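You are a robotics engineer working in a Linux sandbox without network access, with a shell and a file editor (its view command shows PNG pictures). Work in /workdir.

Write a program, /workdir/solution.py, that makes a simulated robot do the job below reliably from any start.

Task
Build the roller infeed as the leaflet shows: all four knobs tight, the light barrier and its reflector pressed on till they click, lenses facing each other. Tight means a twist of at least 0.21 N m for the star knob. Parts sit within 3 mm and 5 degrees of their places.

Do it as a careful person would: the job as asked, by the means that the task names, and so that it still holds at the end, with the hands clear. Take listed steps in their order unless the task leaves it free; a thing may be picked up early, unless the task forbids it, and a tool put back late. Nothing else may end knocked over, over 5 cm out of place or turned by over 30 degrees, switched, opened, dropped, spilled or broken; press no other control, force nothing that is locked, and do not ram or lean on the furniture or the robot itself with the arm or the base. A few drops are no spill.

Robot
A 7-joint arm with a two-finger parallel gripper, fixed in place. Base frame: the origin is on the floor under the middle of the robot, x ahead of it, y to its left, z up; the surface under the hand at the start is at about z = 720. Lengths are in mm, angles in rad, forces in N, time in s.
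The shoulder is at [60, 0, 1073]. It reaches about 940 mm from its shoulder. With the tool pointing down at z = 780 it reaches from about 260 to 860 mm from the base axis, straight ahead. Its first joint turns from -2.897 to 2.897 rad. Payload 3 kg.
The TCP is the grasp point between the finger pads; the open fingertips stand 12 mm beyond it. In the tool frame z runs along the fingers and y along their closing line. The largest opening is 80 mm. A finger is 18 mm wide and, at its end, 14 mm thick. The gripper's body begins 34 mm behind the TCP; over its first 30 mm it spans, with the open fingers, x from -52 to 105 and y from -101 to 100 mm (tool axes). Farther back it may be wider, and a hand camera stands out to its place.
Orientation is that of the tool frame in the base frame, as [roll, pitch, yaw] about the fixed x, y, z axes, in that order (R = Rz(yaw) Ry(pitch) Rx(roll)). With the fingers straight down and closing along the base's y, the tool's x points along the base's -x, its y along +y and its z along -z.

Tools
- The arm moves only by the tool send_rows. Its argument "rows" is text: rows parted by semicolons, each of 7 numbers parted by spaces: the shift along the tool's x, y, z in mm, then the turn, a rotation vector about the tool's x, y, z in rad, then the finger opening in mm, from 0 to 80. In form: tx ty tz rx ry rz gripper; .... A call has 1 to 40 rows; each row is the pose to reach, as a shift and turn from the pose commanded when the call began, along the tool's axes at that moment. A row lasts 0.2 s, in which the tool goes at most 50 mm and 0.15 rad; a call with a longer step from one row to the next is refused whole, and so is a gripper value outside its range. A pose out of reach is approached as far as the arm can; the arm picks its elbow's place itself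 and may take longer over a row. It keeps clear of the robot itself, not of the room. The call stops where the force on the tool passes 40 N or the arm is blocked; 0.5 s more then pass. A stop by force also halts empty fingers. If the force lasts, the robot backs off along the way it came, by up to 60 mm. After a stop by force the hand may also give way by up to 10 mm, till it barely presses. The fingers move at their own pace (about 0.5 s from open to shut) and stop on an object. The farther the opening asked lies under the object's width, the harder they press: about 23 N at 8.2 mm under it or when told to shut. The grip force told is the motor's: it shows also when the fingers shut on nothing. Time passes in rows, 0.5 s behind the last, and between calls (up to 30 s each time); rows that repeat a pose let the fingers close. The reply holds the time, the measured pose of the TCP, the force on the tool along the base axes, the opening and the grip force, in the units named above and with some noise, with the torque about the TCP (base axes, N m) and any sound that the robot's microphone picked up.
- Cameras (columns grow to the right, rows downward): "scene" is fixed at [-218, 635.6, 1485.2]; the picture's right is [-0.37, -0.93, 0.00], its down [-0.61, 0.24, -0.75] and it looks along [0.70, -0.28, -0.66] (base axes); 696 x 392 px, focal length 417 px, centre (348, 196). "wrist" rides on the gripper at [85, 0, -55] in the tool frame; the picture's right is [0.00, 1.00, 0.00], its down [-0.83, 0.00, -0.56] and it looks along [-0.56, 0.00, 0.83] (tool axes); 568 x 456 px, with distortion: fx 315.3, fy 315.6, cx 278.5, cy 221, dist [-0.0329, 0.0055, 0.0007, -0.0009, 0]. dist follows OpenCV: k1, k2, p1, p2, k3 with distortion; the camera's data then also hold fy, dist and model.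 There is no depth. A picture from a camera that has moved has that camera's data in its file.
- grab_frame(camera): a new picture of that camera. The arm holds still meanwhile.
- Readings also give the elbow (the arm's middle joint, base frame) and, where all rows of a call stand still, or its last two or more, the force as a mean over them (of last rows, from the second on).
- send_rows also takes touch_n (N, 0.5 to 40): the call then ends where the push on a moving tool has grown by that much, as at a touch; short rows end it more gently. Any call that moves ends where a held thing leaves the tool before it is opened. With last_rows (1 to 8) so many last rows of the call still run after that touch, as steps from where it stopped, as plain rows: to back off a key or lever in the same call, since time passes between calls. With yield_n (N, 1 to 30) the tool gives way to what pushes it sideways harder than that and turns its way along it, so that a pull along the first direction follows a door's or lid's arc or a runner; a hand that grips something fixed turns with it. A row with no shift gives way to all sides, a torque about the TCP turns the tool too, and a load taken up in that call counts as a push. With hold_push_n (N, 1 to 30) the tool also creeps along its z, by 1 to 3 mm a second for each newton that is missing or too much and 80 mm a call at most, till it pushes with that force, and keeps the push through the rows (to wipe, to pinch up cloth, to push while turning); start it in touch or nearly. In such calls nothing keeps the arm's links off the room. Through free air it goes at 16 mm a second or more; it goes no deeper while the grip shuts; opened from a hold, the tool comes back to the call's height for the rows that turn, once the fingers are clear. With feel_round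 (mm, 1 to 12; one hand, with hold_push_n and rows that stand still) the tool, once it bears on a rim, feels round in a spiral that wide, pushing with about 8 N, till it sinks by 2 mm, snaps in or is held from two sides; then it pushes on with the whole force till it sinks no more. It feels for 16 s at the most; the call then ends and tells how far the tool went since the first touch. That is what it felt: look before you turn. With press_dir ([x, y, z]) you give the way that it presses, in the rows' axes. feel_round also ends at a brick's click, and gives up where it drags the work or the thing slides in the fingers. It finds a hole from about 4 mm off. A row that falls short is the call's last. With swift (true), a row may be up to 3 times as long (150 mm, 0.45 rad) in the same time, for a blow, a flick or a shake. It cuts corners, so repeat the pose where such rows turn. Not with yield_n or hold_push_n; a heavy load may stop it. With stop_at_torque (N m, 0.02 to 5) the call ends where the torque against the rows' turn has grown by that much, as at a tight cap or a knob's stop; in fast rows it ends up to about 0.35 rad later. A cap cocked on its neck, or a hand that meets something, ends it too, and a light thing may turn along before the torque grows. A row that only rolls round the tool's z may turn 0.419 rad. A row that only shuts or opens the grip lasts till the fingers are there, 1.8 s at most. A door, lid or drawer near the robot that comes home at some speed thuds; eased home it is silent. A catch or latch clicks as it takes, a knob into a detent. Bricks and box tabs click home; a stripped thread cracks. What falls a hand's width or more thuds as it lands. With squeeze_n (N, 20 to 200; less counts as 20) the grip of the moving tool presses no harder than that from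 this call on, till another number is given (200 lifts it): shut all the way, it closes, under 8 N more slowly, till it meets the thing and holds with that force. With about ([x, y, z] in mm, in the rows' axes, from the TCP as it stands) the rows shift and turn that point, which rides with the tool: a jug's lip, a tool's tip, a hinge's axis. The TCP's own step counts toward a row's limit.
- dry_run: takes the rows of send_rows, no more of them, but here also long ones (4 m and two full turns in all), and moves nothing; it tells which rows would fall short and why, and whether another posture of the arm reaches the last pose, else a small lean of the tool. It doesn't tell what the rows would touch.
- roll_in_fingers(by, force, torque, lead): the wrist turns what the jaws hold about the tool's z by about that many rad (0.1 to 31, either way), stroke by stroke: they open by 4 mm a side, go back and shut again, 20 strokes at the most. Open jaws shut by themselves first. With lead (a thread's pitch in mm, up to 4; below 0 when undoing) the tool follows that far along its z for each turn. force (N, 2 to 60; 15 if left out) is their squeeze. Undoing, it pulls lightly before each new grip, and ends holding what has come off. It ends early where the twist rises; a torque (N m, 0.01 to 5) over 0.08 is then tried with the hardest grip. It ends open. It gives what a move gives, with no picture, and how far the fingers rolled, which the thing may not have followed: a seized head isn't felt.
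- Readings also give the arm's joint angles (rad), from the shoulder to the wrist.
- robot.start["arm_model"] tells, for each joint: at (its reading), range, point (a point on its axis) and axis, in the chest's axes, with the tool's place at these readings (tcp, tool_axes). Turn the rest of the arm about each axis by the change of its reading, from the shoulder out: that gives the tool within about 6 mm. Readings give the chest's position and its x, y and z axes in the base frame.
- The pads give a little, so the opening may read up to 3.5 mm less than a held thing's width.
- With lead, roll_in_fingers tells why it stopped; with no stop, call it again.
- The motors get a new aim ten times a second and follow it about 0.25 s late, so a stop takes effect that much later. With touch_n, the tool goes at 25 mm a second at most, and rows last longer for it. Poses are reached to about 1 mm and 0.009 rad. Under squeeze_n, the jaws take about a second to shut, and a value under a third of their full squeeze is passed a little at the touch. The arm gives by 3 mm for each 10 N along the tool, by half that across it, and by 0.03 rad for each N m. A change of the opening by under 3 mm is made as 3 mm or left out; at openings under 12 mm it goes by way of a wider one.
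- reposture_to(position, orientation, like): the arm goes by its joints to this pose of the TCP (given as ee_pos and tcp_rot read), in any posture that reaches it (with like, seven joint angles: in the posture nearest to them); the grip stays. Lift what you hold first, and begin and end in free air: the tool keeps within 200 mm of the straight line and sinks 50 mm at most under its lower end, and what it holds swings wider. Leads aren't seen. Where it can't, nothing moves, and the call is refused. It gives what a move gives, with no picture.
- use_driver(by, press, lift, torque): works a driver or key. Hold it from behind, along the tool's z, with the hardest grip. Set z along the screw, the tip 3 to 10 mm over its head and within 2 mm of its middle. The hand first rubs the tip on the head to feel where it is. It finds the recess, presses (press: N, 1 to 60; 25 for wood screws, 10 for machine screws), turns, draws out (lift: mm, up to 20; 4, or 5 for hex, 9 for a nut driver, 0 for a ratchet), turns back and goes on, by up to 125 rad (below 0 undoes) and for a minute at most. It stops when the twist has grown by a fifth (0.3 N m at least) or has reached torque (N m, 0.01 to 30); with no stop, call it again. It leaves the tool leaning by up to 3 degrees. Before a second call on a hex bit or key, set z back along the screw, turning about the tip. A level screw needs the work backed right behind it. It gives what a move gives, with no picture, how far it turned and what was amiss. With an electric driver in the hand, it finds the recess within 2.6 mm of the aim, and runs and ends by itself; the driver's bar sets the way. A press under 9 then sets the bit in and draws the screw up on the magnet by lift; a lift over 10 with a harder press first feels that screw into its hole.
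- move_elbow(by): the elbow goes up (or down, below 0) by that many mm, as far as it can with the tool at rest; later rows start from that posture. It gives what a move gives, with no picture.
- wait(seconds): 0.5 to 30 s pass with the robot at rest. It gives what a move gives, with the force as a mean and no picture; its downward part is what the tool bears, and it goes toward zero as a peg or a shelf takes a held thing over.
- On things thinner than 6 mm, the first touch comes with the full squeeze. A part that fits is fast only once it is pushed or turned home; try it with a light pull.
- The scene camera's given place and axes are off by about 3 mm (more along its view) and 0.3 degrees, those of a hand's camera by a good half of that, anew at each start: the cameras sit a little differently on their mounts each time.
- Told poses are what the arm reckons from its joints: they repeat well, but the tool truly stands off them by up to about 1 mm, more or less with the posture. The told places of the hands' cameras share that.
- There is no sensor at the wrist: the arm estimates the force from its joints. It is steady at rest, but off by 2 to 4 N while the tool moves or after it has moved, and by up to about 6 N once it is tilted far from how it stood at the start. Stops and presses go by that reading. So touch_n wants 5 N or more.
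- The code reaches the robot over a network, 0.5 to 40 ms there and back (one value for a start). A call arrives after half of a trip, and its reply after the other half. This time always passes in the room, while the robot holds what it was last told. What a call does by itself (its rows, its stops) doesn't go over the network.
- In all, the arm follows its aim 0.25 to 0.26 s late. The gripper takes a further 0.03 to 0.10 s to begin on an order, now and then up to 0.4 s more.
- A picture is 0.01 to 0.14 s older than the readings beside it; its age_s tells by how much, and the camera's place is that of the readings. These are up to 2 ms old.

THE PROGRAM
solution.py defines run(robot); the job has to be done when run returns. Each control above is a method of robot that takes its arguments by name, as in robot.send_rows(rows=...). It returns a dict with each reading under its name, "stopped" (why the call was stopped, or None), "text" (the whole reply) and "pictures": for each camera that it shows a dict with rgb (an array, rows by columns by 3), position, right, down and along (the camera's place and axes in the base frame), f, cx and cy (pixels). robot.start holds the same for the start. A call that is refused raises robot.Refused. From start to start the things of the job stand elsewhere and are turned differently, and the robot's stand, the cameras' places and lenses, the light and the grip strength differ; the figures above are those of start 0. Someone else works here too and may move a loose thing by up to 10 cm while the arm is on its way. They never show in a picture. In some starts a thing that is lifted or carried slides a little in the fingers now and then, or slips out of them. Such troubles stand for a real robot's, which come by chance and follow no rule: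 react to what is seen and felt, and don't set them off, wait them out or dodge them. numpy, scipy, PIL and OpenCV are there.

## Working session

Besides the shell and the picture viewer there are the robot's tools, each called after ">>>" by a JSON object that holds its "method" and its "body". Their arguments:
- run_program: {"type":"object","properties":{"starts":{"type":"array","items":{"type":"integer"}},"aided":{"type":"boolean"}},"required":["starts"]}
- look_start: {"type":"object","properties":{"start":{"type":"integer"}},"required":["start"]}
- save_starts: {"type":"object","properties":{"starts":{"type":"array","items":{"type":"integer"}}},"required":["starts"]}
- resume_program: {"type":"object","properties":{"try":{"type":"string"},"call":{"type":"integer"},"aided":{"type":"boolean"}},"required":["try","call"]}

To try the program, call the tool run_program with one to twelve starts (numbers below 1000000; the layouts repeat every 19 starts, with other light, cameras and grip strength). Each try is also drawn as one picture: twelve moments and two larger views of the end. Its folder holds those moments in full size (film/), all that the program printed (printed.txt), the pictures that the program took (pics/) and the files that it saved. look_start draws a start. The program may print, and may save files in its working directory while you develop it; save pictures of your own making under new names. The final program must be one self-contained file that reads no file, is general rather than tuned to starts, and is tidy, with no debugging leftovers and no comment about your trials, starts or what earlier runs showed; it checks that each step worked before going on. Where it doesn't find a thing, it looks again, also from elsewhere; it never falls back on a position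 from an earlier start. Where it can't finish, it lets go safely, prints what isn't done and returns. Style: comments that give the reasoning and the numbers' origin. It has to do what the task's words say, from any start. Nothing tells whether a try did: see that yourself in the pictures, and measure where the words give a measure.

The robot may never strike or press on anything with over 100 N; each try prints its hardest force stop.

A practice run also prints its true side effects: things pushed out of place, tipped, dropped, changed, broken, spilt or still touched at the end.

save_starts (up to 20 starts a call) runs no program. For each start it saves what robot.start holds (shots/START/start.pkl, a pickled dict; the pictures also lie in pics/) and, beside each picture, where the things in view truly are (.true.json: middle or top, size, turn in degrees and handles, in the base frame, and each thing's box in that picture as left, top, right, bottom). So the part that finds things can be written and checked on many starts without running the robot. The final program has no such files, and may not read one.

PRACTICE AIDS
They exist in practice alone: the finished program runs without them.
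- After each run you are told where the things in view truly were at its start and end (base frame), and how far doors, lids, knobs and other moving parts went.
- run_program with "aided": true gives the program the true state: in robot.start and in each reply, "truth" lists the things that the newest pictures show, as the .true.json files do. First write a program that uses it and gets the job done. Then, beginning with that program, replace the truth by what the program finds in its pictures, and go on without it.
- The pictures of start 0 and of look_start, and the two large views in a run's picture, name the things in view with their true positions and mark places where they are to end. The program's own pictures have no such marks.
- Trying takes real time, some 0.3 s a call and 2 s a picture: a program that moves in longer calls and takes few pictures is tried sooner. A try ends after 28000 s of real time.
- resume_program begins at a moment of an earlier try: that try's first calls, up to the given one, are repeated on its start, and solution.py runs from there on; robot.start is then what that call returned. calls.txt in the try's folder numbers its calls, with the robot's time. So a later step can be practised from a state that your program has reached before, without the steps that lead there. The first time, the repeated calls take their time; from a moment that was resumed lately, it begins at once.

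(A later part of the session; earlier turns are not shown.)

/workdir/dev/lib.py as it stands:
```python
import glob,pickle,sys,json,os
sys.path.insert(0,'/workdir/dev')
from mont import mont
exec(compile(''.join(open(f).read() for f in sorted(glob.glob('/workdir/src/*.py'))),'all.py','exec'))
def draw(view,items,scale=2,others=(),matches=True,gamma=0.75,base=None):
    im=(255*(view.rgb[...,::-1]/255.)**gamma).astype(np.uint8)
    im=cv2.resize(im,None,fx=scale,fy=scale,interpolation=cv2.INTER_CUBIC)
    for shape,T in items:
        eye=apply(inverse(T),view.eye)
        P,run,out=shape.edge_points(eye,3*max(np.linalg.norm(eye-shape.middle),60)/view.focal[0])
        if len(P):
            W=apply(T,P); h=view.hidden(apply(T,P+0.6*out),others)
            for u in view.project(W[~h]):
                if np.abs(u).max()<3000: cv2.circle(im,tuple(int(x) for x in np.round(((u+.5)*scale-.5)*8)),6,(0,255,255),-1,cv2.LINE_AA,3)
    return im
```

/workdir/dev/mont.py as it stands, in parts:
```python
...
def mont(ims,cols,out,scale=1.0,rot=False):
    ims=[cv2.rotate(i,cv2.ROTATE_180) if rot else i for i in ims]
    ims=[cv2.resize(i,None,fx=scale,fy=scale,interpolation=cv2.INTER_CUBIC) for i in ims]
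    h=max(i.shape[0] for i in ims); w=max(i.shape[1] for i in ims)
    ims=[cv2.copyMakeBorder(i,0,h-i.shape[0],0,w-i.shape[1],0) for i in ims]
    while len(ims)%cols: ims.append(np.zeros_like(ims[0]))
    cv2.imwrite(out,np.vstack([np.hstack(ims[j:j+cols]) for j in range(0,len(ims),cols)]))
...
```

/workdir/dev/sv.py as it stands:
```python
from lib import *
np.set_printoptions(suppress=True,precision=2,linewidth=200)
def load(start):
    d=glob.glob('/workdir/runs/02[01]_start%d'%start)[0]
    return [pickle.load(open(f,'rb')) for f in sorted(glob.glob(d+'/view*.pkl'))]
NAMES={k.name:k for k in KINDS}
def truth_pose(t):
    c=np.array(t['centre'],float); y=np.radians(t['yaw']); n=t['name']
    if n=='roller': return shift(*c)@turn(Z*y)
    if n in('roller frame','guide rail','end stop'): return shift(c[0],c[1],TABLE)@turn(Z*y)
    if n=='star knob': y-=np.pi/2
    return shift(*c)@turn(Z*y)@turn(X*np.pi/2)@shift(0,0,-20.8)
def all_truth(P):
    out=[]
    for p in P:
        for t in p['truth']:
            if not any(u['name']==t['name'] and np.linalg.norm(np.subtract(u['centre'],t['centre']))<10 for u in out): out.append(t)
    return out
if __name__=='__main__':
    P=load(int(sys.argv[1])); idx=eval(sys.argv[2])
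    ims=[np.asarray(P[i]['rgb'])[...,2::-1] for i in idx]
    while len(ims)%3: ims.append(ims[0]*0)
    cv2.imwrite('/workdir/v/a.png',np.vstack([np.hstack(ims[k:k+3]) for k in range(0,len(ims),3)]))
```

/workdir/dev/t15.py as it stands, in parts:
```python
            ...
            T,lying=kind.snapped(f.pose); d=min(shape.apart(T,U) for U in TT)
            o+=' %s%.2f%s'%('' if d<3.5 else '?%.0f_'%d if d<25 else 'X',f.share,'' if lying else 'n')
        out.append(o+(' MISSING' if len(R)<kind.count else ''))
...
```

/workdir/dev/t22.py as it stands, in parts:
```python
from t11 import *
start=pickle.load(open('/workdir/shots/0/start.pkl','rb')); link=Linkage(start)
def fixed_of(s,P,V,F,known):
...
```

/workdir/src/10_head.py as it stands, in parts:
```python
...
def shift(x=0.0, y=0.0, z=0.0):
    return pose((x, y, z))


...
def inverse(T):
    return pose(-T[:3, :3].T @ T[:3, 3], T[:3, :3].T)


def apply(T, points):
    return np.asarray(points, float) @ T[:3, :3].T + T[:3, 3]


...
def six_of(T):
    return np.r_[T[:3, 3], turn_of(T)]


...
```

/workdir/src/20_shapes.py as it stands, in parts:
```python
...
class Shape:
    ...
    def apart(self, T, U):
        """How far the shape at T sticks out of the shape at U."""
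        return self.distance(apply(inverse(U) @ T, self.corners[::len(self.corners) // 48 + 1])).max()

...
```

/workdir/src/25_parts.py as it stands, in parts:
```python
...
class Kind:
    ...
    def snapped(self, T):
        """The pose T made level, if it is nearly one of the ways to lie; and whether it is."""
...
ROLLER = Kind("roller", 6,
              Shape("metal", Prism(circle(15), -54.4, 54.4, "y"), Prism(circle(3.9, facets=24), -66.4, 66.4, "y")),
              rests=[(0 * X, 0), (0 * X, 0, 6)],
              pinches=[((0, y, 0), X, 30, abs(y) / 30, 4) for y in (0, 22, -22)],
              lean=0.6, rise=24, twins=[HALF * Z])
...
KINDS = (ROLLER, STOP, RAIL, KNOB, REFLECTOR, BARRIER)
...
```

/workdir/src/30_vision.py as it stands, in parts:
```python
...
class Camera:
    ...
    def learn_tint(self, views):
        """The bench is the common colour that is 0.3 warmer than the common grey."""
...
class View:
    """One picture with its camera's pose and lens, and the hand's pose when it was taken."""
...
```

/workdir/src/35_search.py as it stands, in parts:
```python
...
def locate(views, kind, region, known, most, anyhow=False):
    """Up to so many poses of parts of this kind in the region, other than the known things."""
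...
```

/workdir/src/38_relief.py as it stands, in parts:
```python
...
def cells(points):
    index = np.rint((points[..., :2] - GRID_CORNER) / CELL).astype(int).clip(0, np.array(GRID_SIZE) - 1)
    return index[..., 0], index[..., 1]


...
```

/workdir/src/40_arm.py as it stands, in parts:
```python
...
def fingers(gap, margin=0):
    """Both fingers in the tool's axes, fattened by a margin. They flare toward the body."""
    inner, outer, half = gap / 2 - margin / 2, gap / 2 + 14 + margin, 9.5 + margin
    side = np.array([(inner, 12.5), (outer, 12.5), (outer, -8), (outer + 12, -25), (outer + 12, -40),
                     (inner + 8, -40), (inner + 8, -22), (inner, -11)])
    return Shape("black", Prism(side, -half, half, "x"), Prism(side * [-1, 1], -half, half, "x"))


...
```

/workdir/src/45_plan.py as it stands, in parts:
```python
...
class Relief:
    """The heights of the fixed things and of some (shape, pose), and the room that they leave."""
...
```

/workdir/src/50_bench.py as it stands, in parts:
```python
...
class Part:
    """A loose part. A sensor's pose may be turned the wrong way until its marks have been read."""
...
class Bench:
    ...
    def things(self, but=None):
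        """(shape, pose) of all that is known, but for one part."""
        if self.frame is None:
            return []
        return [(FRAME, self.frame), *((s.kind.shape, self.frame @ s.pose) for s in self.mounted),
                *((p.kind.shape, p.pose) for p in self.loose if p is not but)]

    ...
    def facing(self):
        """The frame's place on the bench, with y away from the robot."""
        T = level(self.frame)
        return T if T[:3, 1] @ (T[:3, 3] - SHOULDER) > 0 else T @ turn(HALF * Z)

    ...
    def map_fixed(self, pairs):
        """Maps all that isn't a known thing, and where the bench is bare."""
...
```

>>> {"method": "run_program", "body": {"starts": [50,51,52,53,54,55,56,57], "aided": true}}

```text
start 50: the program ran to its end; ended at 67 s after 49 calls; force stops 0; side effects: none; picture: runs/024_start50/film.png
truly, at the start (base frame, mm): roller frame middle [554.0, 433.0, 748.0], turned -42.0 degrees; roller middle [217.0, 448.0, 741.0], turned 46.0 degrees; roller middle [252.0, 484.0, 741.0], turned 46.0 degrees; roller middle [287.0, 520.0, 741.0], turned 46.0 degrees; roller middle [322.0, 555.0, 741.0], turned 46.0 degrees; roller middle [357.0, 591.0, 741.0], turned 46.0 degrees; roller middle [392.0, 627.0, 741.0], turned 46.0 degrees; guide rail middle [474.0, 267.0, 734.0], turned -48.0 degrees; guide rail middle [346.0, 266.0, 734.0], turned 137.0 degrees; end stop middle [791.0, 186.0, 753.0], turned -144.0 degrees; star knob middle [590.0, 115.0, 735.0], turned 23.0 degrees; star knob middle [602.0, 46.0, 735.0], turned -139.0 degrees; star knob middle [633.0, 205.0, 735.0], turned -64.0 degrees; star knob middle [717.0, 304.0, 735.0], turned 32.0 degrees; light barrier middle [688.0, 245.0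, 730.0], turned 16.0 degrees; reflector middle [700.0, 137.0, 728.0], turned 144.0 degrees
truly, at the end (base frame, mm): roller frame middle [554.0, 433.0, 748.0], turned -42.0 degrees; roller middle [217.0, 448.0, 741.0], turned 46.0 degrees; roller middle [252.0, 484.0, 741.0], turned 46.0 degrees; roller middle [287.0, 520.0, 741.0], turned 46.0 degrees; roller middle [322.0, 555.0, 741.0], turned 46.0 degrees; roller middle [357.0, 591.0, 741.0], turned 46.0 degrees; roller middle [392.0, 627.0, 741.0], turned 46.0 degrees; guide rail middle [474.0, 267.0, 734.0], turned -48.0 degrees; guide rail middle [346.0, 266.0, 734.0], turned 137.0 degrees; end stop middle [791.0, 186.0, 753.0], turned -144.0 degrees; star knob middle [590.0, 115.0, 735.0], turned 23.0 degrees; star knob middle [602.0, 46.0, 735.0], turned -139.0 degrees; star knob middle [633.0, 205.0, 735.0], turned -64.0 degrees; star knob middle [717.0, 304.0, 735.0], turned 32.0 degrees; light barrier middle [688.0, 245.0, 730.0], turned 16.0 degrees; reflector middle [700.0, 137.0, 728.0], turned 144.0 degrees
100s [-9.210e-01 -1.800e-02 -1.834e+00 -1.000e-03  1.000e-03  0.000e+00] [ 0.39  0.73  0.39  1.56 -0.35  0.87 -2.81] [ 0.52  0.7   0.22  1.56 -0.2   0.85 -2.9 ] [ 0.2  -0.47 -0.29  0.   -0.   -0.  ]

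start 51: the program ran to its end; ended at 62 s after 49 calls; force stops 0; side effects: none; picture: runs/024_start51/film.png
truly, at the start (base frame, mm): roller frame middle [497.0, 300.0, 748.0], turned -44.0 degrees; roller middle [152.0, 279.0, 735.0], turned 63.0 degrees; roller middle [188.0, 397.0, 741.0], turned 36.0 degrees; roller middle [228.0, 426.0, 741.0], turned 36.0 degrees; roller middle [269.0, 455.0, 741.0], turned 36.0 degrees; roller middle [310.0, 485.0, 741.0], turned 36.0 degrees; roller middle [431.0, 600.0, 735.0], turned -159.0 degrees; guide rail middle [386.0, 218.0, 734.0], turned -46.0 degrees; guide rail middle [380.0, 143.0, 734.0], turned 133.0 degrees; end stop middle [595.0, 22.0, 753.0], turned -85.0 degrees; star knob middle [709.0, -44.0, 735.0], turned 71.0 degrees; star knob middle [778.0, 123.0, 735.0], turned -122.0 degrees; star knob middle [770.0, 262.0, 735.0], turned -30.0 degrees; star knob middle [626.0, 131.0, 735.0], turned -78.0 degrees; light barrier middle [499.0, -14.0, 730.0], turned 25.0 degrees; reflector middle [697.0, 189.0, 728.0], turned 167.0 degrees
truly, at the end (base frame, mm): roller frame middle [497.0, 300.0, 748.0], turned -44.0 degrees; roller middle [152.0, 279.0, 735.0], turned 63.0 degrees; roller middle [188.0, 397.0, 741.0], turned 36.0 degrees; roller middle [228.0, 426.0, 741.0], turned 36.0 degrees; roller middle [269.0, 455.0, 741.0], turned 36.0 degrees; roller middle [310.0, 485.0, 741.0], turned 36.0 degrees; roller middle [431.0, 600.0, 735.0], turned -159.0 degrees; guide rail middle [386.0, 218.0, 734.0], turned -46.0 degrees; guide rail middle [380.0, 143.0, 734.0], turned 133.0 degrees; end stop middle [595.0, 22.0, 753.0], turned -85.0 degrees; star knob middle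 [709.0, -44.0, 735.0], turned 71.0 degrees; star knob middle [778.0, 123.0, 735.0], turned -122.0 degrees; star knob middle [626.0, 131.0, 735.0], turned -78.0 degrees; light barrier middle [499.0, -14.0, 730.0], turned 25.0 degrees; reflector middle [697.0, 189.0, 728.0], turned 167.0 degrees; leaflet middle [648.0, 554.0, 853.0], turned -45.0 degrees
98s [-7.640e-01  3.210e-01 -3.572e+00  2.000e-03  0.000e+00 -2.000e-03] [ 0.47  0.36  0.12  2.12 -0.1   0.61 -2.94] [ 0.47  0.36  0.12  2.12 -0.1   0.61 -2.94] [0. 0. 0. 0. 0. 0.]

start 52: the program ran to its end; ended at 64 s after 49 calls; force stops 0; side effects: none; picture: runs/024_start52/film.png
truly, at the start (base frame, mm): roller frame middle [460.0, 493.0, 748.0], turned -47.0 degrees; roller middle [144.0, 542.0, 741.0], turned 48.0 degrees; roller middle [177.0, 579.0, 741.0], turned 48.0 degrees; roller middle [210.0, 616.0, 741.0], turned 48.0 degrees; roller middle [243.0, 654.0, 741.0], turned 48.0 degrees; roller middle [277.0, 691.0, 741.0], turned 48.0 degrees; roller middle [310.0, 728.0, 741.0], turned 48.0 degrees; guide rail middle [342.0, 403.0, 734.0], turned -50.0 degrees; guide rail middle [327.0, 307.0, 734.0], turned 136.0 degrees; end stop middle [728.0, 360.0, 753.0], turned 17.0 degrees; star knob middle [620.0, 348.0, 735.0], turned -134.0 degrees; star knob middle [566.0, 178.0, 735.0], turned -66.0 degrees; star knob middle [729.0, 189.0, 735.0], turned -172.0 degrees; star knob middle [495.0, 157.0, 735.0], turned -55.0 degrees; light barrier middle [595.0, 261.0, 730.0], turned 33.0 degrees; reflector middle [461.0, 277.0, 728.0], turned 33.0 degrees
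truly, at the end (base frame, mm): roller frame middle [460.0, 493.0, 748.0], turned -47.0 degrees; roller middle [144.0, 542.0, 741.0], turned 48.0 degrees; roller middle [177.0, 579.0, 741.0], turned 48.0 degrees; roller middle [210.0, 616.0, 741.0], turned 48.0 degrees; roller middle [243.0, 654.0, 741.0], turned 48.0 degrees; roller middle [277.0, 691.0, 741.0], turned 48.0 degrees; roller middle [310.0, 728.0, 741.0], turned 48.0 degrees; guide rail middle [342.0, 403.0, 734.0], turned -50.0 degrees; guide rail middle [327.0, 307.0, 734.0], turned 136.0 degrees; end stop middle [728.0, 360.0, 753.0], turned 17.0 degrees; star knob middle [620.0, 348.0, 735.0], turned -134.0 degrees; star knob middle [566.0, 178.0, 735.0], turned -66.0 degrees; star knob middle [729.0, 189.0, 735.0], turned -172.0 degrees; star knob middle [495.0, 157.0, 735.0], turned -55.0 degrees; light barrier middle [595.0, 261.0, 730.0], turned 33.0 degrees; reflector middle [461.0, 277.0, 728.0], turned 33.0 degrees
99s [-1.102e+00  7.530e-01  1.979e+00 -2.000e-03 -3.000e-03 -1.000e-03] [ 0.48  0.67  0.46  1.69 -0.39  0.83 -2.78] [ 0.61  0.64  0.31  1.7  -0.26  0.8  -2.85] [ 0.08  0.07 -0.1   0.   -0.    0.  ]

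start 53: the program ran to its end; ended at 66 s after 49 calls; force stops 0; side effects: none; picture: runs/024_start53/film.png
truly, at the start (base frame, mm): roller frame middle [450.0, 450.0, 748.0], turned -44.0 degrees; roller middle [75.0, 492.0, 741.0], turned 38.0 degrees; roller middle [114.0, 523.0, 741.0], turned 38.0 degrees; roller middle [153.0, 554.0, 741.0], turned 38.0 degrees; roller middle [193.0, 585.0, 741.0], turned 38.0 degrees; roller middle [345.0, 696.0, 735.0], turned 27.0 degrees; roller middle [271.0, 646.0, 741.0], turned 38.0 degrees; guide rail middle [311.0, 385.0, 734.0], turned -50.0 degrees; guide rail middle [243.0, 343.0, 734.0], turned -43.0 degrees; end stop middle [586.0, 202.0, 753.0], turned 155.0 degrees; star knob middle [515.0, 233.0, 735.0], turned -99.0 degrees; star knob middle [397.0, 218.0, 735.0], turned 166.0 degrees; star knob middle [656.0, 155.0, 735.0], turned 41.0 degrees; star knob middle [553.0, 73.0, 735.0], turned 91.0 degrees; light barrier middle [717.0, 314.0, 730.0], turned 57.0 degrees; reflector middle [494.0, 119.0, 728.0], turned 93.0 degrees
truly, at the end (base frame, mm): roller frame middle [450.0, 450.0, 748.0], turned -44.0 degrees; roller middle [75.0, 492.0, 741.0], turned 38.0 degrees; roller middle [114.0, 523.0, 741.0], turned 38.0 degrees; roller middle [153.0, 554.0, 741.0], turned 38.0 degrees; roller middle [193.0, 585.0, 741.0], turned 38.0 degrees; roller middle [345.0, 696.0, 735.0], turned 27.0 degrees; roller middle [271.0, 646.0, 741.0], turned 38.0 degrees; guide rail middle [311.0, 385.0, 734.0], turned -50.0 degrees; guide rail middle [243.0, 343.0, 734.0], turned -43.0 degrees; end stop middle [586.0, 202.0, 753.0], turned 155.0 degrees; star knob middle [515.0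, 233.0, 735.0], turned -99.0 degrees; star knob middle [397.0, 218.0, 735.0], turned 166.0 degrees; star knob middle [656.0, 155.0, 735.0], turned 41.0 degrees; star knob middle [553.0, 73.0, 735.0], turned 91.0 degrees; light barrier middle [717.0, 314.0, 730.0], turned 57.0 degrees; reflector middle [494.0, 119.0, 728.0], turned 93.0 degrees
89s [ 0.496 -0.255 -0.788  0.001  0.003 -0.002] [ 0.47  0.55  0.4   1.86 -0.32  0.74 -2.8 ] [ 0.79  0.51  0.05  1.87 -0.05  0.71 -2.98] [-0.29 -0.26 -0.22  0.01 -0.   -0.  ]

start 54: the program ran to its end; ended at 63 s after 49 calls; force stops 0; side effects: none; picture: runs/024_start54/film.png
truly, at the start (base frame, mm): roller frame middle [492.0, 477.0, 748.0], turned -41.0 degrees; roller middle [108.0, 508.0, 735.0], turned -143.0 degrees; roller middle [195.0, 591.0, 741.0], turned 39.0 degrees; roller middle [234.0, 622.0, 741.0], turned 39.0 degrees; roller middle [273.0, 654.0, 741.0], turned 39.0 degrees; roller middle [312.0, 685.0, 741.0], turned 39.0 degrees; roller middle [351.0, 717.0, 741.0], turned 39.0 degrees; guide rail middle [336.0, 422.0, 734.0], turned -40.0 degrees; guide rail middle [286.0, 350.0, 734.0], turned 131.0 degrees; end stop middle [647.0, 329.0, 753.0], turned 134.0 degrees; star knob middle [436.0, 201.0, 735.0], turned -44.0 degrees; star knob middle [530.0, 145.0, 735.0], turned 179.0 degrees; star knob middle [579.0, 209.0, 735.0], turned -22.0 degrees; star knob middle [604.0, 96.0, 735.0], turned 34.0 degrees; light barrier middle [497.0, 271.0, 730.0], turned -92.0 degrees; reflector middle [678.0, 227.0, 728.0], turned -76.0 degrees
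truly, at the end (base frame, mm): roller frame middle [492.0, 477.0, 748.0], turned -41.0 degrees; roller middle [108.0, 508.0, 735.0], turned -143.0 degrees; roller middle [195.0, 591.0, 741.0], turned 39.0 degrees; roller middle [234.0, 622.0, 741.0], turned 39.0 degrees; roller middle [273.0, 654.0, 741.0], turned 39.0 degrees; roller middle [312.0, 685.0, 741.0], turned 39.0 degrees; roller middle [351.0, 717.0, 741.0], turned 39.0 degrees; guide rail middle [336.0, 422.0, 734.0], turned -40.0 degrees; guide rail middle [286.0, 350.0, 734.0], turned 131.0 degrees; end stop middle [647.0, 329.0, 753.0], turned 134.0 degrees; star knob middle [436.0, 201.0, 735.0], turned -44.0 degrees; star knob middle [530.0, 145.0, 735.0], turned 179.0 degrees; star knob middle [579.0, 209.0, 735.0], turned -22.0 degrees; star knob middle [604.0, 96.0, 735.0], turned 34.0 degrees; light barrier middle [497.0, 271.0, 730.0], turned -92.0 degrees; reflector middle [678.0, 227.0, 728.0], turned -76.0 degrees
97s [ 1.728e+00  7.700e-01 -4.951e+00  5.000e-03 -1.000e-03  1.000e-03] [ 0.32  0.77  0.61  1.59 -0.55  0.9  -2.7 ] [ 0.57  0.69  0.3   1.61 -0.27  0.84 -2.86] [ 0.1   0.07 -0.4   0.01 -0.   -0.  ]

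start 55: the program ran to its end; ended at 62 s after 49 calls; force stops 0; side effects: none; picture: runs/024_start55/film.png
truly, at the start (base frame, mm): roller frame middle [447.0, 403.0, 748.0], turned -49.0 degrees; roller middle [183.0, 351.0, 735.0], turned 136.0 degrees; roller middle [120.0, 444.0, 741.0], turned 51.0 degrees; roller middle [151.0, 482.0, 741.0], turned 51.0 degrees; roller middle [183.0, 521.0, 741.0], turned 51.0 degrees; roller middle [215.0, 560.0, 741.0], turned 51.0 degrees; roller middle [352.0, 719.0, 735.0], turned 175.0 degrees; guide rail middle [390.0, 200.0, 734.0], turned -44.0 degrees; guide rail middle [292.0, 222.0, 734.0], turned 134.0 degrees; end stop middle [617.0, 222.0, 753.0], turned 89.0 degrees; star knob middle [581.0, 50.0, 735.0], turned -3.0 degrees; star knob middle [532.0, 169.0, 735.0], turned 71.0 degrees; star knob middle [701.0, 144.0, 735.0], turned -73.0 degrees; star knob middle [498.0, -4.0, 735.0], turned 131.0 degrees; light barrier middle [782.0, 234.0, 730.0], turned -157.0 degrees; reflector middle [382.0, 66.0, 728.0], turned -46.0 degrees
truly, at the end (base frame, mm): roller frame middle [447.0, 403.0, 748.0], turned -49.0 degrees; roller middle [183.0, 351.0, 735.0], turned 136.0 degrees; roller middle [120.0, 444.0, 741.0], turned 51.0 degrees; roller middle [151.0, 482.0, 741.0], turned 51.0 degrees; roller middle [183.0, 521.0, 741.0], turned 51.0 degrees; roller middle [215.0, 560.0, 741.0], turned 51.0 degrees; roller middle [352.0, 719.0, 735.0], turned 175.0 degrees; guide rail middle [390.0, 200.0, 734.0], turned -44.0 degrees; guide rail middle [292.0, 222.0, 734.0], turned 134.0 degrees; end stop middle [617.0, 222.0, 753.0], turned 89.0 degrees; star knob middle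 [581.0, 50.0, 735.0], turned -3.0 degrees; star knob middle [532.0, 169.0, 735.0], turned 71.0 degrees; star knob middle [701.0, 144.0, 735.0], turned -73.0 degrees; star knob middle [498.0, -4.0, 735.0], turned 131.0 degrees; light barrier middle [782.0, 234.0, 730.0], turned -157.0 degrees; reflector middle [382.0, 66.0, 728.0], turned -46.0 degrees
98s [ 0.074  0.737 -0.701 -0.003  0.    -0.   ] [ 0.42  0.31  0.36  2.29 -0.39  0.34 -2.71] [ 0.42  0.31  0.36  2.28 -0.39  0.34 -2.71] [ 0.37  0.39 -0.11  0.    0.    0.  ]

start 56: the program ran to its end; ended at 65 s after 49 calls; force stops 0; side effects: none; picture: runs/024_start56/film.png
truly, at the start (base frame, mm): roller frame middle [577.0, 399.0, 748.0], turned -48.0 degrees; roller middle [243.0, 408.0, 741.0], turned 44.0 degrees; roller middle [278.0, 443.0, 741.0], turned 44.0 degrees; roller middle [314.0, 478.0, 741.0], turned 44.0 degrees; roller middle [350.0, 513.0, 741.0], turned 44.0 degrees; roller middle [386.0, 548.0, 741.0], turned 44.0 degrees; roller middle [425.0, 740.0, 735.0], turned -84.0 degrees; guide rail middle [459.0, 292.0, 734.0], turned -42.0 degrees; guide rail middle [421.0, 234.0, 734.0], turned 140.0 degrees; end stop middle [882.0, 272.0, 753.0], turned -155.0 degrees; star knob middle [641.0, 0.0, 735.0], turned -149.0 degrees; star knob middle [665.0, 85.0, 735.0], turned 93.0 degrees; star knob middle [761.0, 249.0, 735.0], turned 20.0 degrees; star knob middle [578.0, 172.0, 735.0], turned 16.0 degrees; light barrier middle [761.0, 147.0, 730.0], turned 112.0 degrees; reflector middle [782.0, 24.0, 728.0], turned -40.0 degrees
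truly, at the end (base frame, mm): roller frame middle [577.0, 399.0, 748.0], turned -48.0 degrees; roller middle [243.0, 408.0, 741.0], turned 44.0 degrees; roller middle [278.0, 443.0, 741.0], turned 44.0 degrees; roller middle [314.0, 478.0, 741.0], turned 44.0 degrees; roller middle [350.0, 513.0, 741.0], turned 44.0 degrees; roller middle [386.0, 548.0, 741.0], turned 44.0 degrees; guide rail middle [459.0, 292.0, 734.0], turned -42.0 degrees; guide rail middle [421.0, 234.0, 734.0], turned 140.0 degrees; end stop middle [882.0, 272.0, 753.0], turned -155.0 degrees; star knob middle [641.0, 0.0, 735.0], turned -149.0 degrees; star knob middle [665.0, 85.0, 735.0], turned 93.0 degrees; star knob middle [761.0, 249.0, 735.0], turned 20.0 degrees; star knob middle [578.0, 172.0, 735.0], turned 16.0 degrees; light barrier middle [761.0, 147.0, 730.0], turned 112.0 degrees; reflector middle [782.0, 24.0, 728.0], turned -40.0 degrees; leaflet middle [760.0, 601.0, 853.0], turned -49.0 degrees
99s [-6.400e-02  2.990e-01 -2.497e+00  0.000e+00  0.000e+00  1.000e-03] [ 0.11  0.81  0.67  1.56 -0.6   0.93 -2.68] [ 0.32  0.72  0.4   1.58 -0.35  0.86 -2.82] [ 0.03 -0.09  0.5   0.   -0.    0.  ]

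start 57: the program ran to its end; ended at 63 s after 49 calls; force stops 0; side effects: none; picture: runs/024_start57/film.png
truly, at the start (base frame, mm): roller frame middle [574.0, 394.0, 748.0], turned -45.0 degrees; roller middle [194.0, 463.0, 741.0], turned 44.0 degrees; roller middle [230.0, 498.0, 741.0], turned 44.0 degrees; roller middle [266.0, 533.0, 741.0], turned 44.0 degrees; roller middle [273.0, 319.0, 735.0], turned -135.0 degrees; roller middle [325.0, 616.0, 741.0], turned 44.0 degrees; roller middle [466.0, 727.0, 735.0], turned -12.0 degrees; guide rail middle [410.0, 357.0, 734.0], turned -49.0 degrees; guide rail middle [376.0, 304.0, 734.0], turned 138.0 degrees; end stop middle [878.0, 148.0, 753.0], turned 66.0 degrees; star knob middle [722.0, 63.0, 735.0], turned -27.0 degrees; star knob middle [784.0, 254.0, 735.0], turned 107.0 degrees; star knob middle [574.0, 104.0, 735.0], turned -34.0 degrees; star knob middle [735.0, 212.0, 735.0], turned 115.0 degrees; light barrier middle [638.0, 135.0, 730.0], turned -55.0 degrees; reflector middle [668.0, 11.0, 728.0], turned -136.0 degrees
truly, at the end (base frame, mm): roller frame middle [574.0, 394.0, 748.0], turned -45.0 degrees; roller middle [194.0, 463.0, 741.0], turned 44.0 degrees; roller middle [230.0, 498.0, 741.0], turned 44.0 degrees; roller middle [266.0, 533.0, 741.0], turned 44.0 degrees; roller middle [273.0, 319.0, 735.0], turned -135.0 degrees; roller middle [325.0, 616.0, 741.0], turned 44.0 degrees; roller middle [466.0, 727.0, 735.0], turned -12.0 degrees; guide rail middle [410.0, 357.0, 734.0], turned -49.0 degrees; guide rail middle [376.0, 304.0, 734.0], turned 138.0 degrees; end stop middle [878.0, 148.0, 753.0], turned 66.0 degrees; star knob middle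 [722.0, 63.0, 735.0], turned -27.0 degrees; star knob middle [784.0, 254.0, 735.0], turned 107.0 degrees; star knob middle [574.0, 104.0, 735.0], turned -34.0 degrees; star knob middle [735.0, 212.0, 735.0], turned 115.0 degrees; light barrier middle [638.0, 135.0, 730.0], turned -55.0 degrees; reflector middle [668.0, 11.0, 728.0], turned -136.0 degrees
98s [-2.795e+00  4.984e+00 -4.824e+00 -0.000e+00  2.000e-03  7.000e-03] [ 0.21  0.75  0.53  1.59 -0.46  0.89 -2.75] [ 0.3   0.71  0.42  1.6  -0.36  0.86 -2.8 ] [-0.01  0.22 -0.1  -0.    0.    0.  ]
```

```bash
cd /workdir/dev; cat > rp.py <<'EOF'
from sv import *
import time
START=pickle.load(open('/workdir/shots/0/start.pkl','rb'))
class Fake: start=START
def replay(s):
    d=glob.glob('/workdir/runs/02[234]_start%d'%s)[0]
    P=[pickle.load(open(f,'rb')) for f in sorted(glob.glob(d+'/view*.pkl'))]
    b=Bench(Fake()); b.frame,b.camera.mount=pickle.load(open(d+'/cal.pkl','rb'))
    V=[View(p,b.camera,p['tool'],[(fingers(round(p['gap']),2),p['tool'])]) for p in P]
    b.camera.learn_tint(V[0:20:2]); pairs=list(zip(V[0:20:2],V[1:20:2]))
    return b,P,V,pairs
def show(b,extra=()):
    B=b.facing(); j,i=np.meshgrid(np.arange(650),np.arange(380)); c=cells(apply(B,np.dstack([j*2-600,420-i*2,0*i])))
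    H=Relief(b.fixed,b.things(),None).tight[c]; im=cv2.applyColorMap((H.clip(0,300)*255/300).astype(np.uint8),cv2.COLORMAP_TURBO); im[H<1]=0; im[(H<1)&b.bare[c]]=(70,90,110)
    return im
EOF
cat > t23.py <<'EOF'
from rp import *
for s in eval(sys.argv[1]):
    b,P,V,pairs=replay(s); tr=all_truth(P); t0=time.time(); out=[]
    for kind in KINDS:
        shape=kind.shape; TT=[truth_pose(t) for t in tr if t['name']==kind.name]
        R=locate(V[0:20:2],kind,(b.facing()@shift(40,-30,0),(1150,720,72)),b.things(),kind.count); o=kind.name[-5:]+':'
        b.loose+=[Part(kind,f.pose) for f in R]
        for f in R:
            T,lying=kind.snapped(f.pose); d=min(shape.apart(T,U) for U in TT)
            o+=' %s%.2f%s'%('' if d<(7.5 if kind is ROLLER else 3.5) else '?%.0f_'%d if d<25 else 'X',f.share,'' if lying else 'n')
        out.append(o+(' MISSING' if len(R)<kind.count else ''))
    pickle.dump([(p.kind.name,p.pose) for p in b.loose],open('/tmp/loose%d.pkl'%s,'wb'))
    Ft=[t for t in tr if t['name']=='roller frame'][0]
    print(s,'%.0fs'%(time.time()-t0),'F',six_of(inverse(truth_pose(Ft))@b.frame)[[0,1,2,5]].round(1),' | '.join(out),flush=True)
EOF
python t23.py 'range(39,49)' > /tmp/a1 & python t23.py 'range(49,58)' > /tmp/a2; wait; cat /tmp/a1 /tmp/a2
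cat > t24.py <<'EOF'
from rp import *
ims=[]
for s in eval(sys.argv[1]):
    b,P,V,pairs=replay(s); b.loose=[Part(NAMES[n],T) for n,T in pickle.load(open('/tmp/loose%d.pkl'%s,'rb'))]
    b.map_fixed(pairs); pickle.dump((b.fixed,b.bare),open('/tmp/map%d.pkl'%s,'wb')); im=show(b); cv2.putText(im,str(s),(5,20),0,0.7,(255,255,255)); ims.append(cv2.resize(im,None,fx=.75,fy=.75,interpolation=cv2.INTER_AREA))
mont(ims,4,'/workdir/v/a.png')
EOF
python t24.py 'range(39,58)'
```

```text
39 30s F [ 0.3  0.7  0.4 -0. ] oller: 0.80 0.80 0.77 0.76 0.76 0.72 |  stop: 0.83 |  rail: 0.95 0.72n |  knob: 0.93 0.92 0.83 0.82 | ector: 0.89 | rrier: 0.76
40 31s F [-0.1 -0.5 -0.4 -0. ] oller: 0.81 0.78 0.77 0.75 0.74 0.73 |  stop: 0.81 |  rail: 0.93n 0.90 |  knob: 0.89 0.86 0.85 0.82 | ector: 0.85 | rrier: 0.92
41 30s F [-0.5 -0.7 -0.3 -0. ] oller: 0.81 0.80 0.80 0.79 0.78 0.74 |  stop: 0.87 |  rail: 0.99 0.99 |  knob: 0.89 0.84 0.83 0.80 | ector: 0.91 | rrier: 0.83
42 27s F [ 0.9  0.1  0.4 -0. ] oller: 0.78 0.78 0.76 0.75 0.73 0.73 |  stop: 0.92 |  rail: 0.98 0.88 |  knob: 0.86 0.84 0.84 0.79 | ector: 0.92 | rrier: 0.96
43 25s F [-0.8 -0.8  0.1  0. ] oller: 0.82 0.80 0.80 0.71 0.69 0.67 |  stop: 0.95 |  rail: 0.96 0.95 |  knob: 0.92 0.89 0.80 0.76 | ector: 0.89 | rrier: 0.91
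44 29s F [-0.1  0.2 -0.6  0. ] oller: 0.82 0.81 0.81 0.79 0.77 0.75 |  stop: 0.89 |  rail: 0.97 0.84 |  knob: 0.94 0.91 0.87 0.83 | ector: 0.95 | rrier: 0.87
45 29s F [-0.1  0.4  0.2 -0. ] oller: 0.74 0.74 0.72 0.72 0.69 0.68 |  stop: 0.79 |  rail: 0.93 0.85 |  knob: 0.87 0.85 0.80 0.78 | ector: 0.96 | rrier: 0.84
46 25s F [ 0.8 -0.5  0.2 -0. ] oller: 0.83 0.82 0.81 0.80 0.79 0.75 |  stop: 0.88 |  rail: 0.93 0.91 |  knob: 0.96 0.89 0.84 0.82 | ector: 0.91 | rrier: 0.94
47 29s F [-0.4  1.3  0.3  0. ] oller: 0.80 0.78 0.78 0.77 0.75 0.74 |  stop: 0.82 |  rail: 0.96 0.93 |  knob: 0.94 0.91 0.87 0.84 | ector: 0.90 | rrier: 0.97
48 17s F [ 0.3 -0.5 -0.7  0. ] oller: 0.80 0.79 0.77 0.77 0.75 0.75 |  stop: 0.82 |  rail: 0.98 0.94 |  knob: 0.88 0.87 0.85 0.85 | ector: 0.76 | rrier: 0.88
49 31s F [ 0.3 -0.1 -0.3  0. ] oller: 0.82 0.81 0.80 0.76 0.76 0.74 |  stop: 0.89 |  rail: 0.93 0.92 |  knob: 0.91 0.85 0.83 0.77 | ector: 0.85 | rrier: 0.91
50 27s F [ 0.9 -0.1 -0.6 -0. ] oller: 0.77 0.76 0.76 0.76 0.71 0.71 |  stop: 0.84 |  rail: 0.82 0.79 |  knob: 0.88 0.87 0.84 0.77 | ector: 0.91 | rrier: 0.88
51 25s F [-0.1  0.4 -0.5 -0. ] oller: 0.85 0.83 0.83 0.80 0.78 0.66 |  stop: 0.86 |  rail: 0.96n 0.92 |  knob: 0.87 0.86 0.84 0.83 | ector: 0.97 | rrier: 0.83
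52 31s F [-0.3  0.1  1.   0. ] oller: 0.79 0.78 0.78 0.77 0.77 0.76 |  stop: 0.91 |  rail: 0.95 0.89 |  knob: 0.90 0.88 0.86 0.84 | ector: 0.89 | rrier: 0.87
53 33s F [-0.4 -0.8 -0.6  0. ] oller: 0.86 0.83 0.83 0.83 0.74 0.73 |  stop: 0.89 |  rail: 0.98 0.96 |  knob: 0.92 0.89 0.87 0.83 | ector: 0.79 | rrier: 0.96
54 25s F [ 0.   0.6 -1.5  0. ] oller: 0.84 0.82 0.81 0.81 0.80 0.77 |  stop: 0.86 |  rail: 0.90 ?7_0.84n |  knob: 0.90 0.89 0.88 0.86 | ector: 0.95 | rrier: 0.88
55 29s F [-0.2  0.  -0.7  0. ] oller: 0.87 0.82 0.79 0.78 0.75 0.70 |  stop: 0.94 |  rail: 0.84 0.83 |  knob: 0.95 0.89 0.85 0.82 | ector: 0.88 | rrier: 0.92
56 26s F [ 0.3 -0.6 -0.1  0. ] oller: 0.83 0.82 0.80 0.79 0.77 0.77 |  stop: 0.93 |  rail: 0.90 0.88 |  knob: 0.89 0.88 0.88 0.87 | ector: 0.88 | rrier: 0.88
57 26s F [ 4.6  4.2  3.4 -0. ] oller: ?11_0.82 ?10_0.81 0.76 ?8_0.76 0.74 ?10_0.74 |  stop: ?9_0.89 |  rail: ?11_0.80n ?7_0.74 |  knob: ?7_0.83 ?8_0.77 ?8_0.74 ?8_0.71 | ector: ?7_0.90 | rrier: ?7_0.84
```

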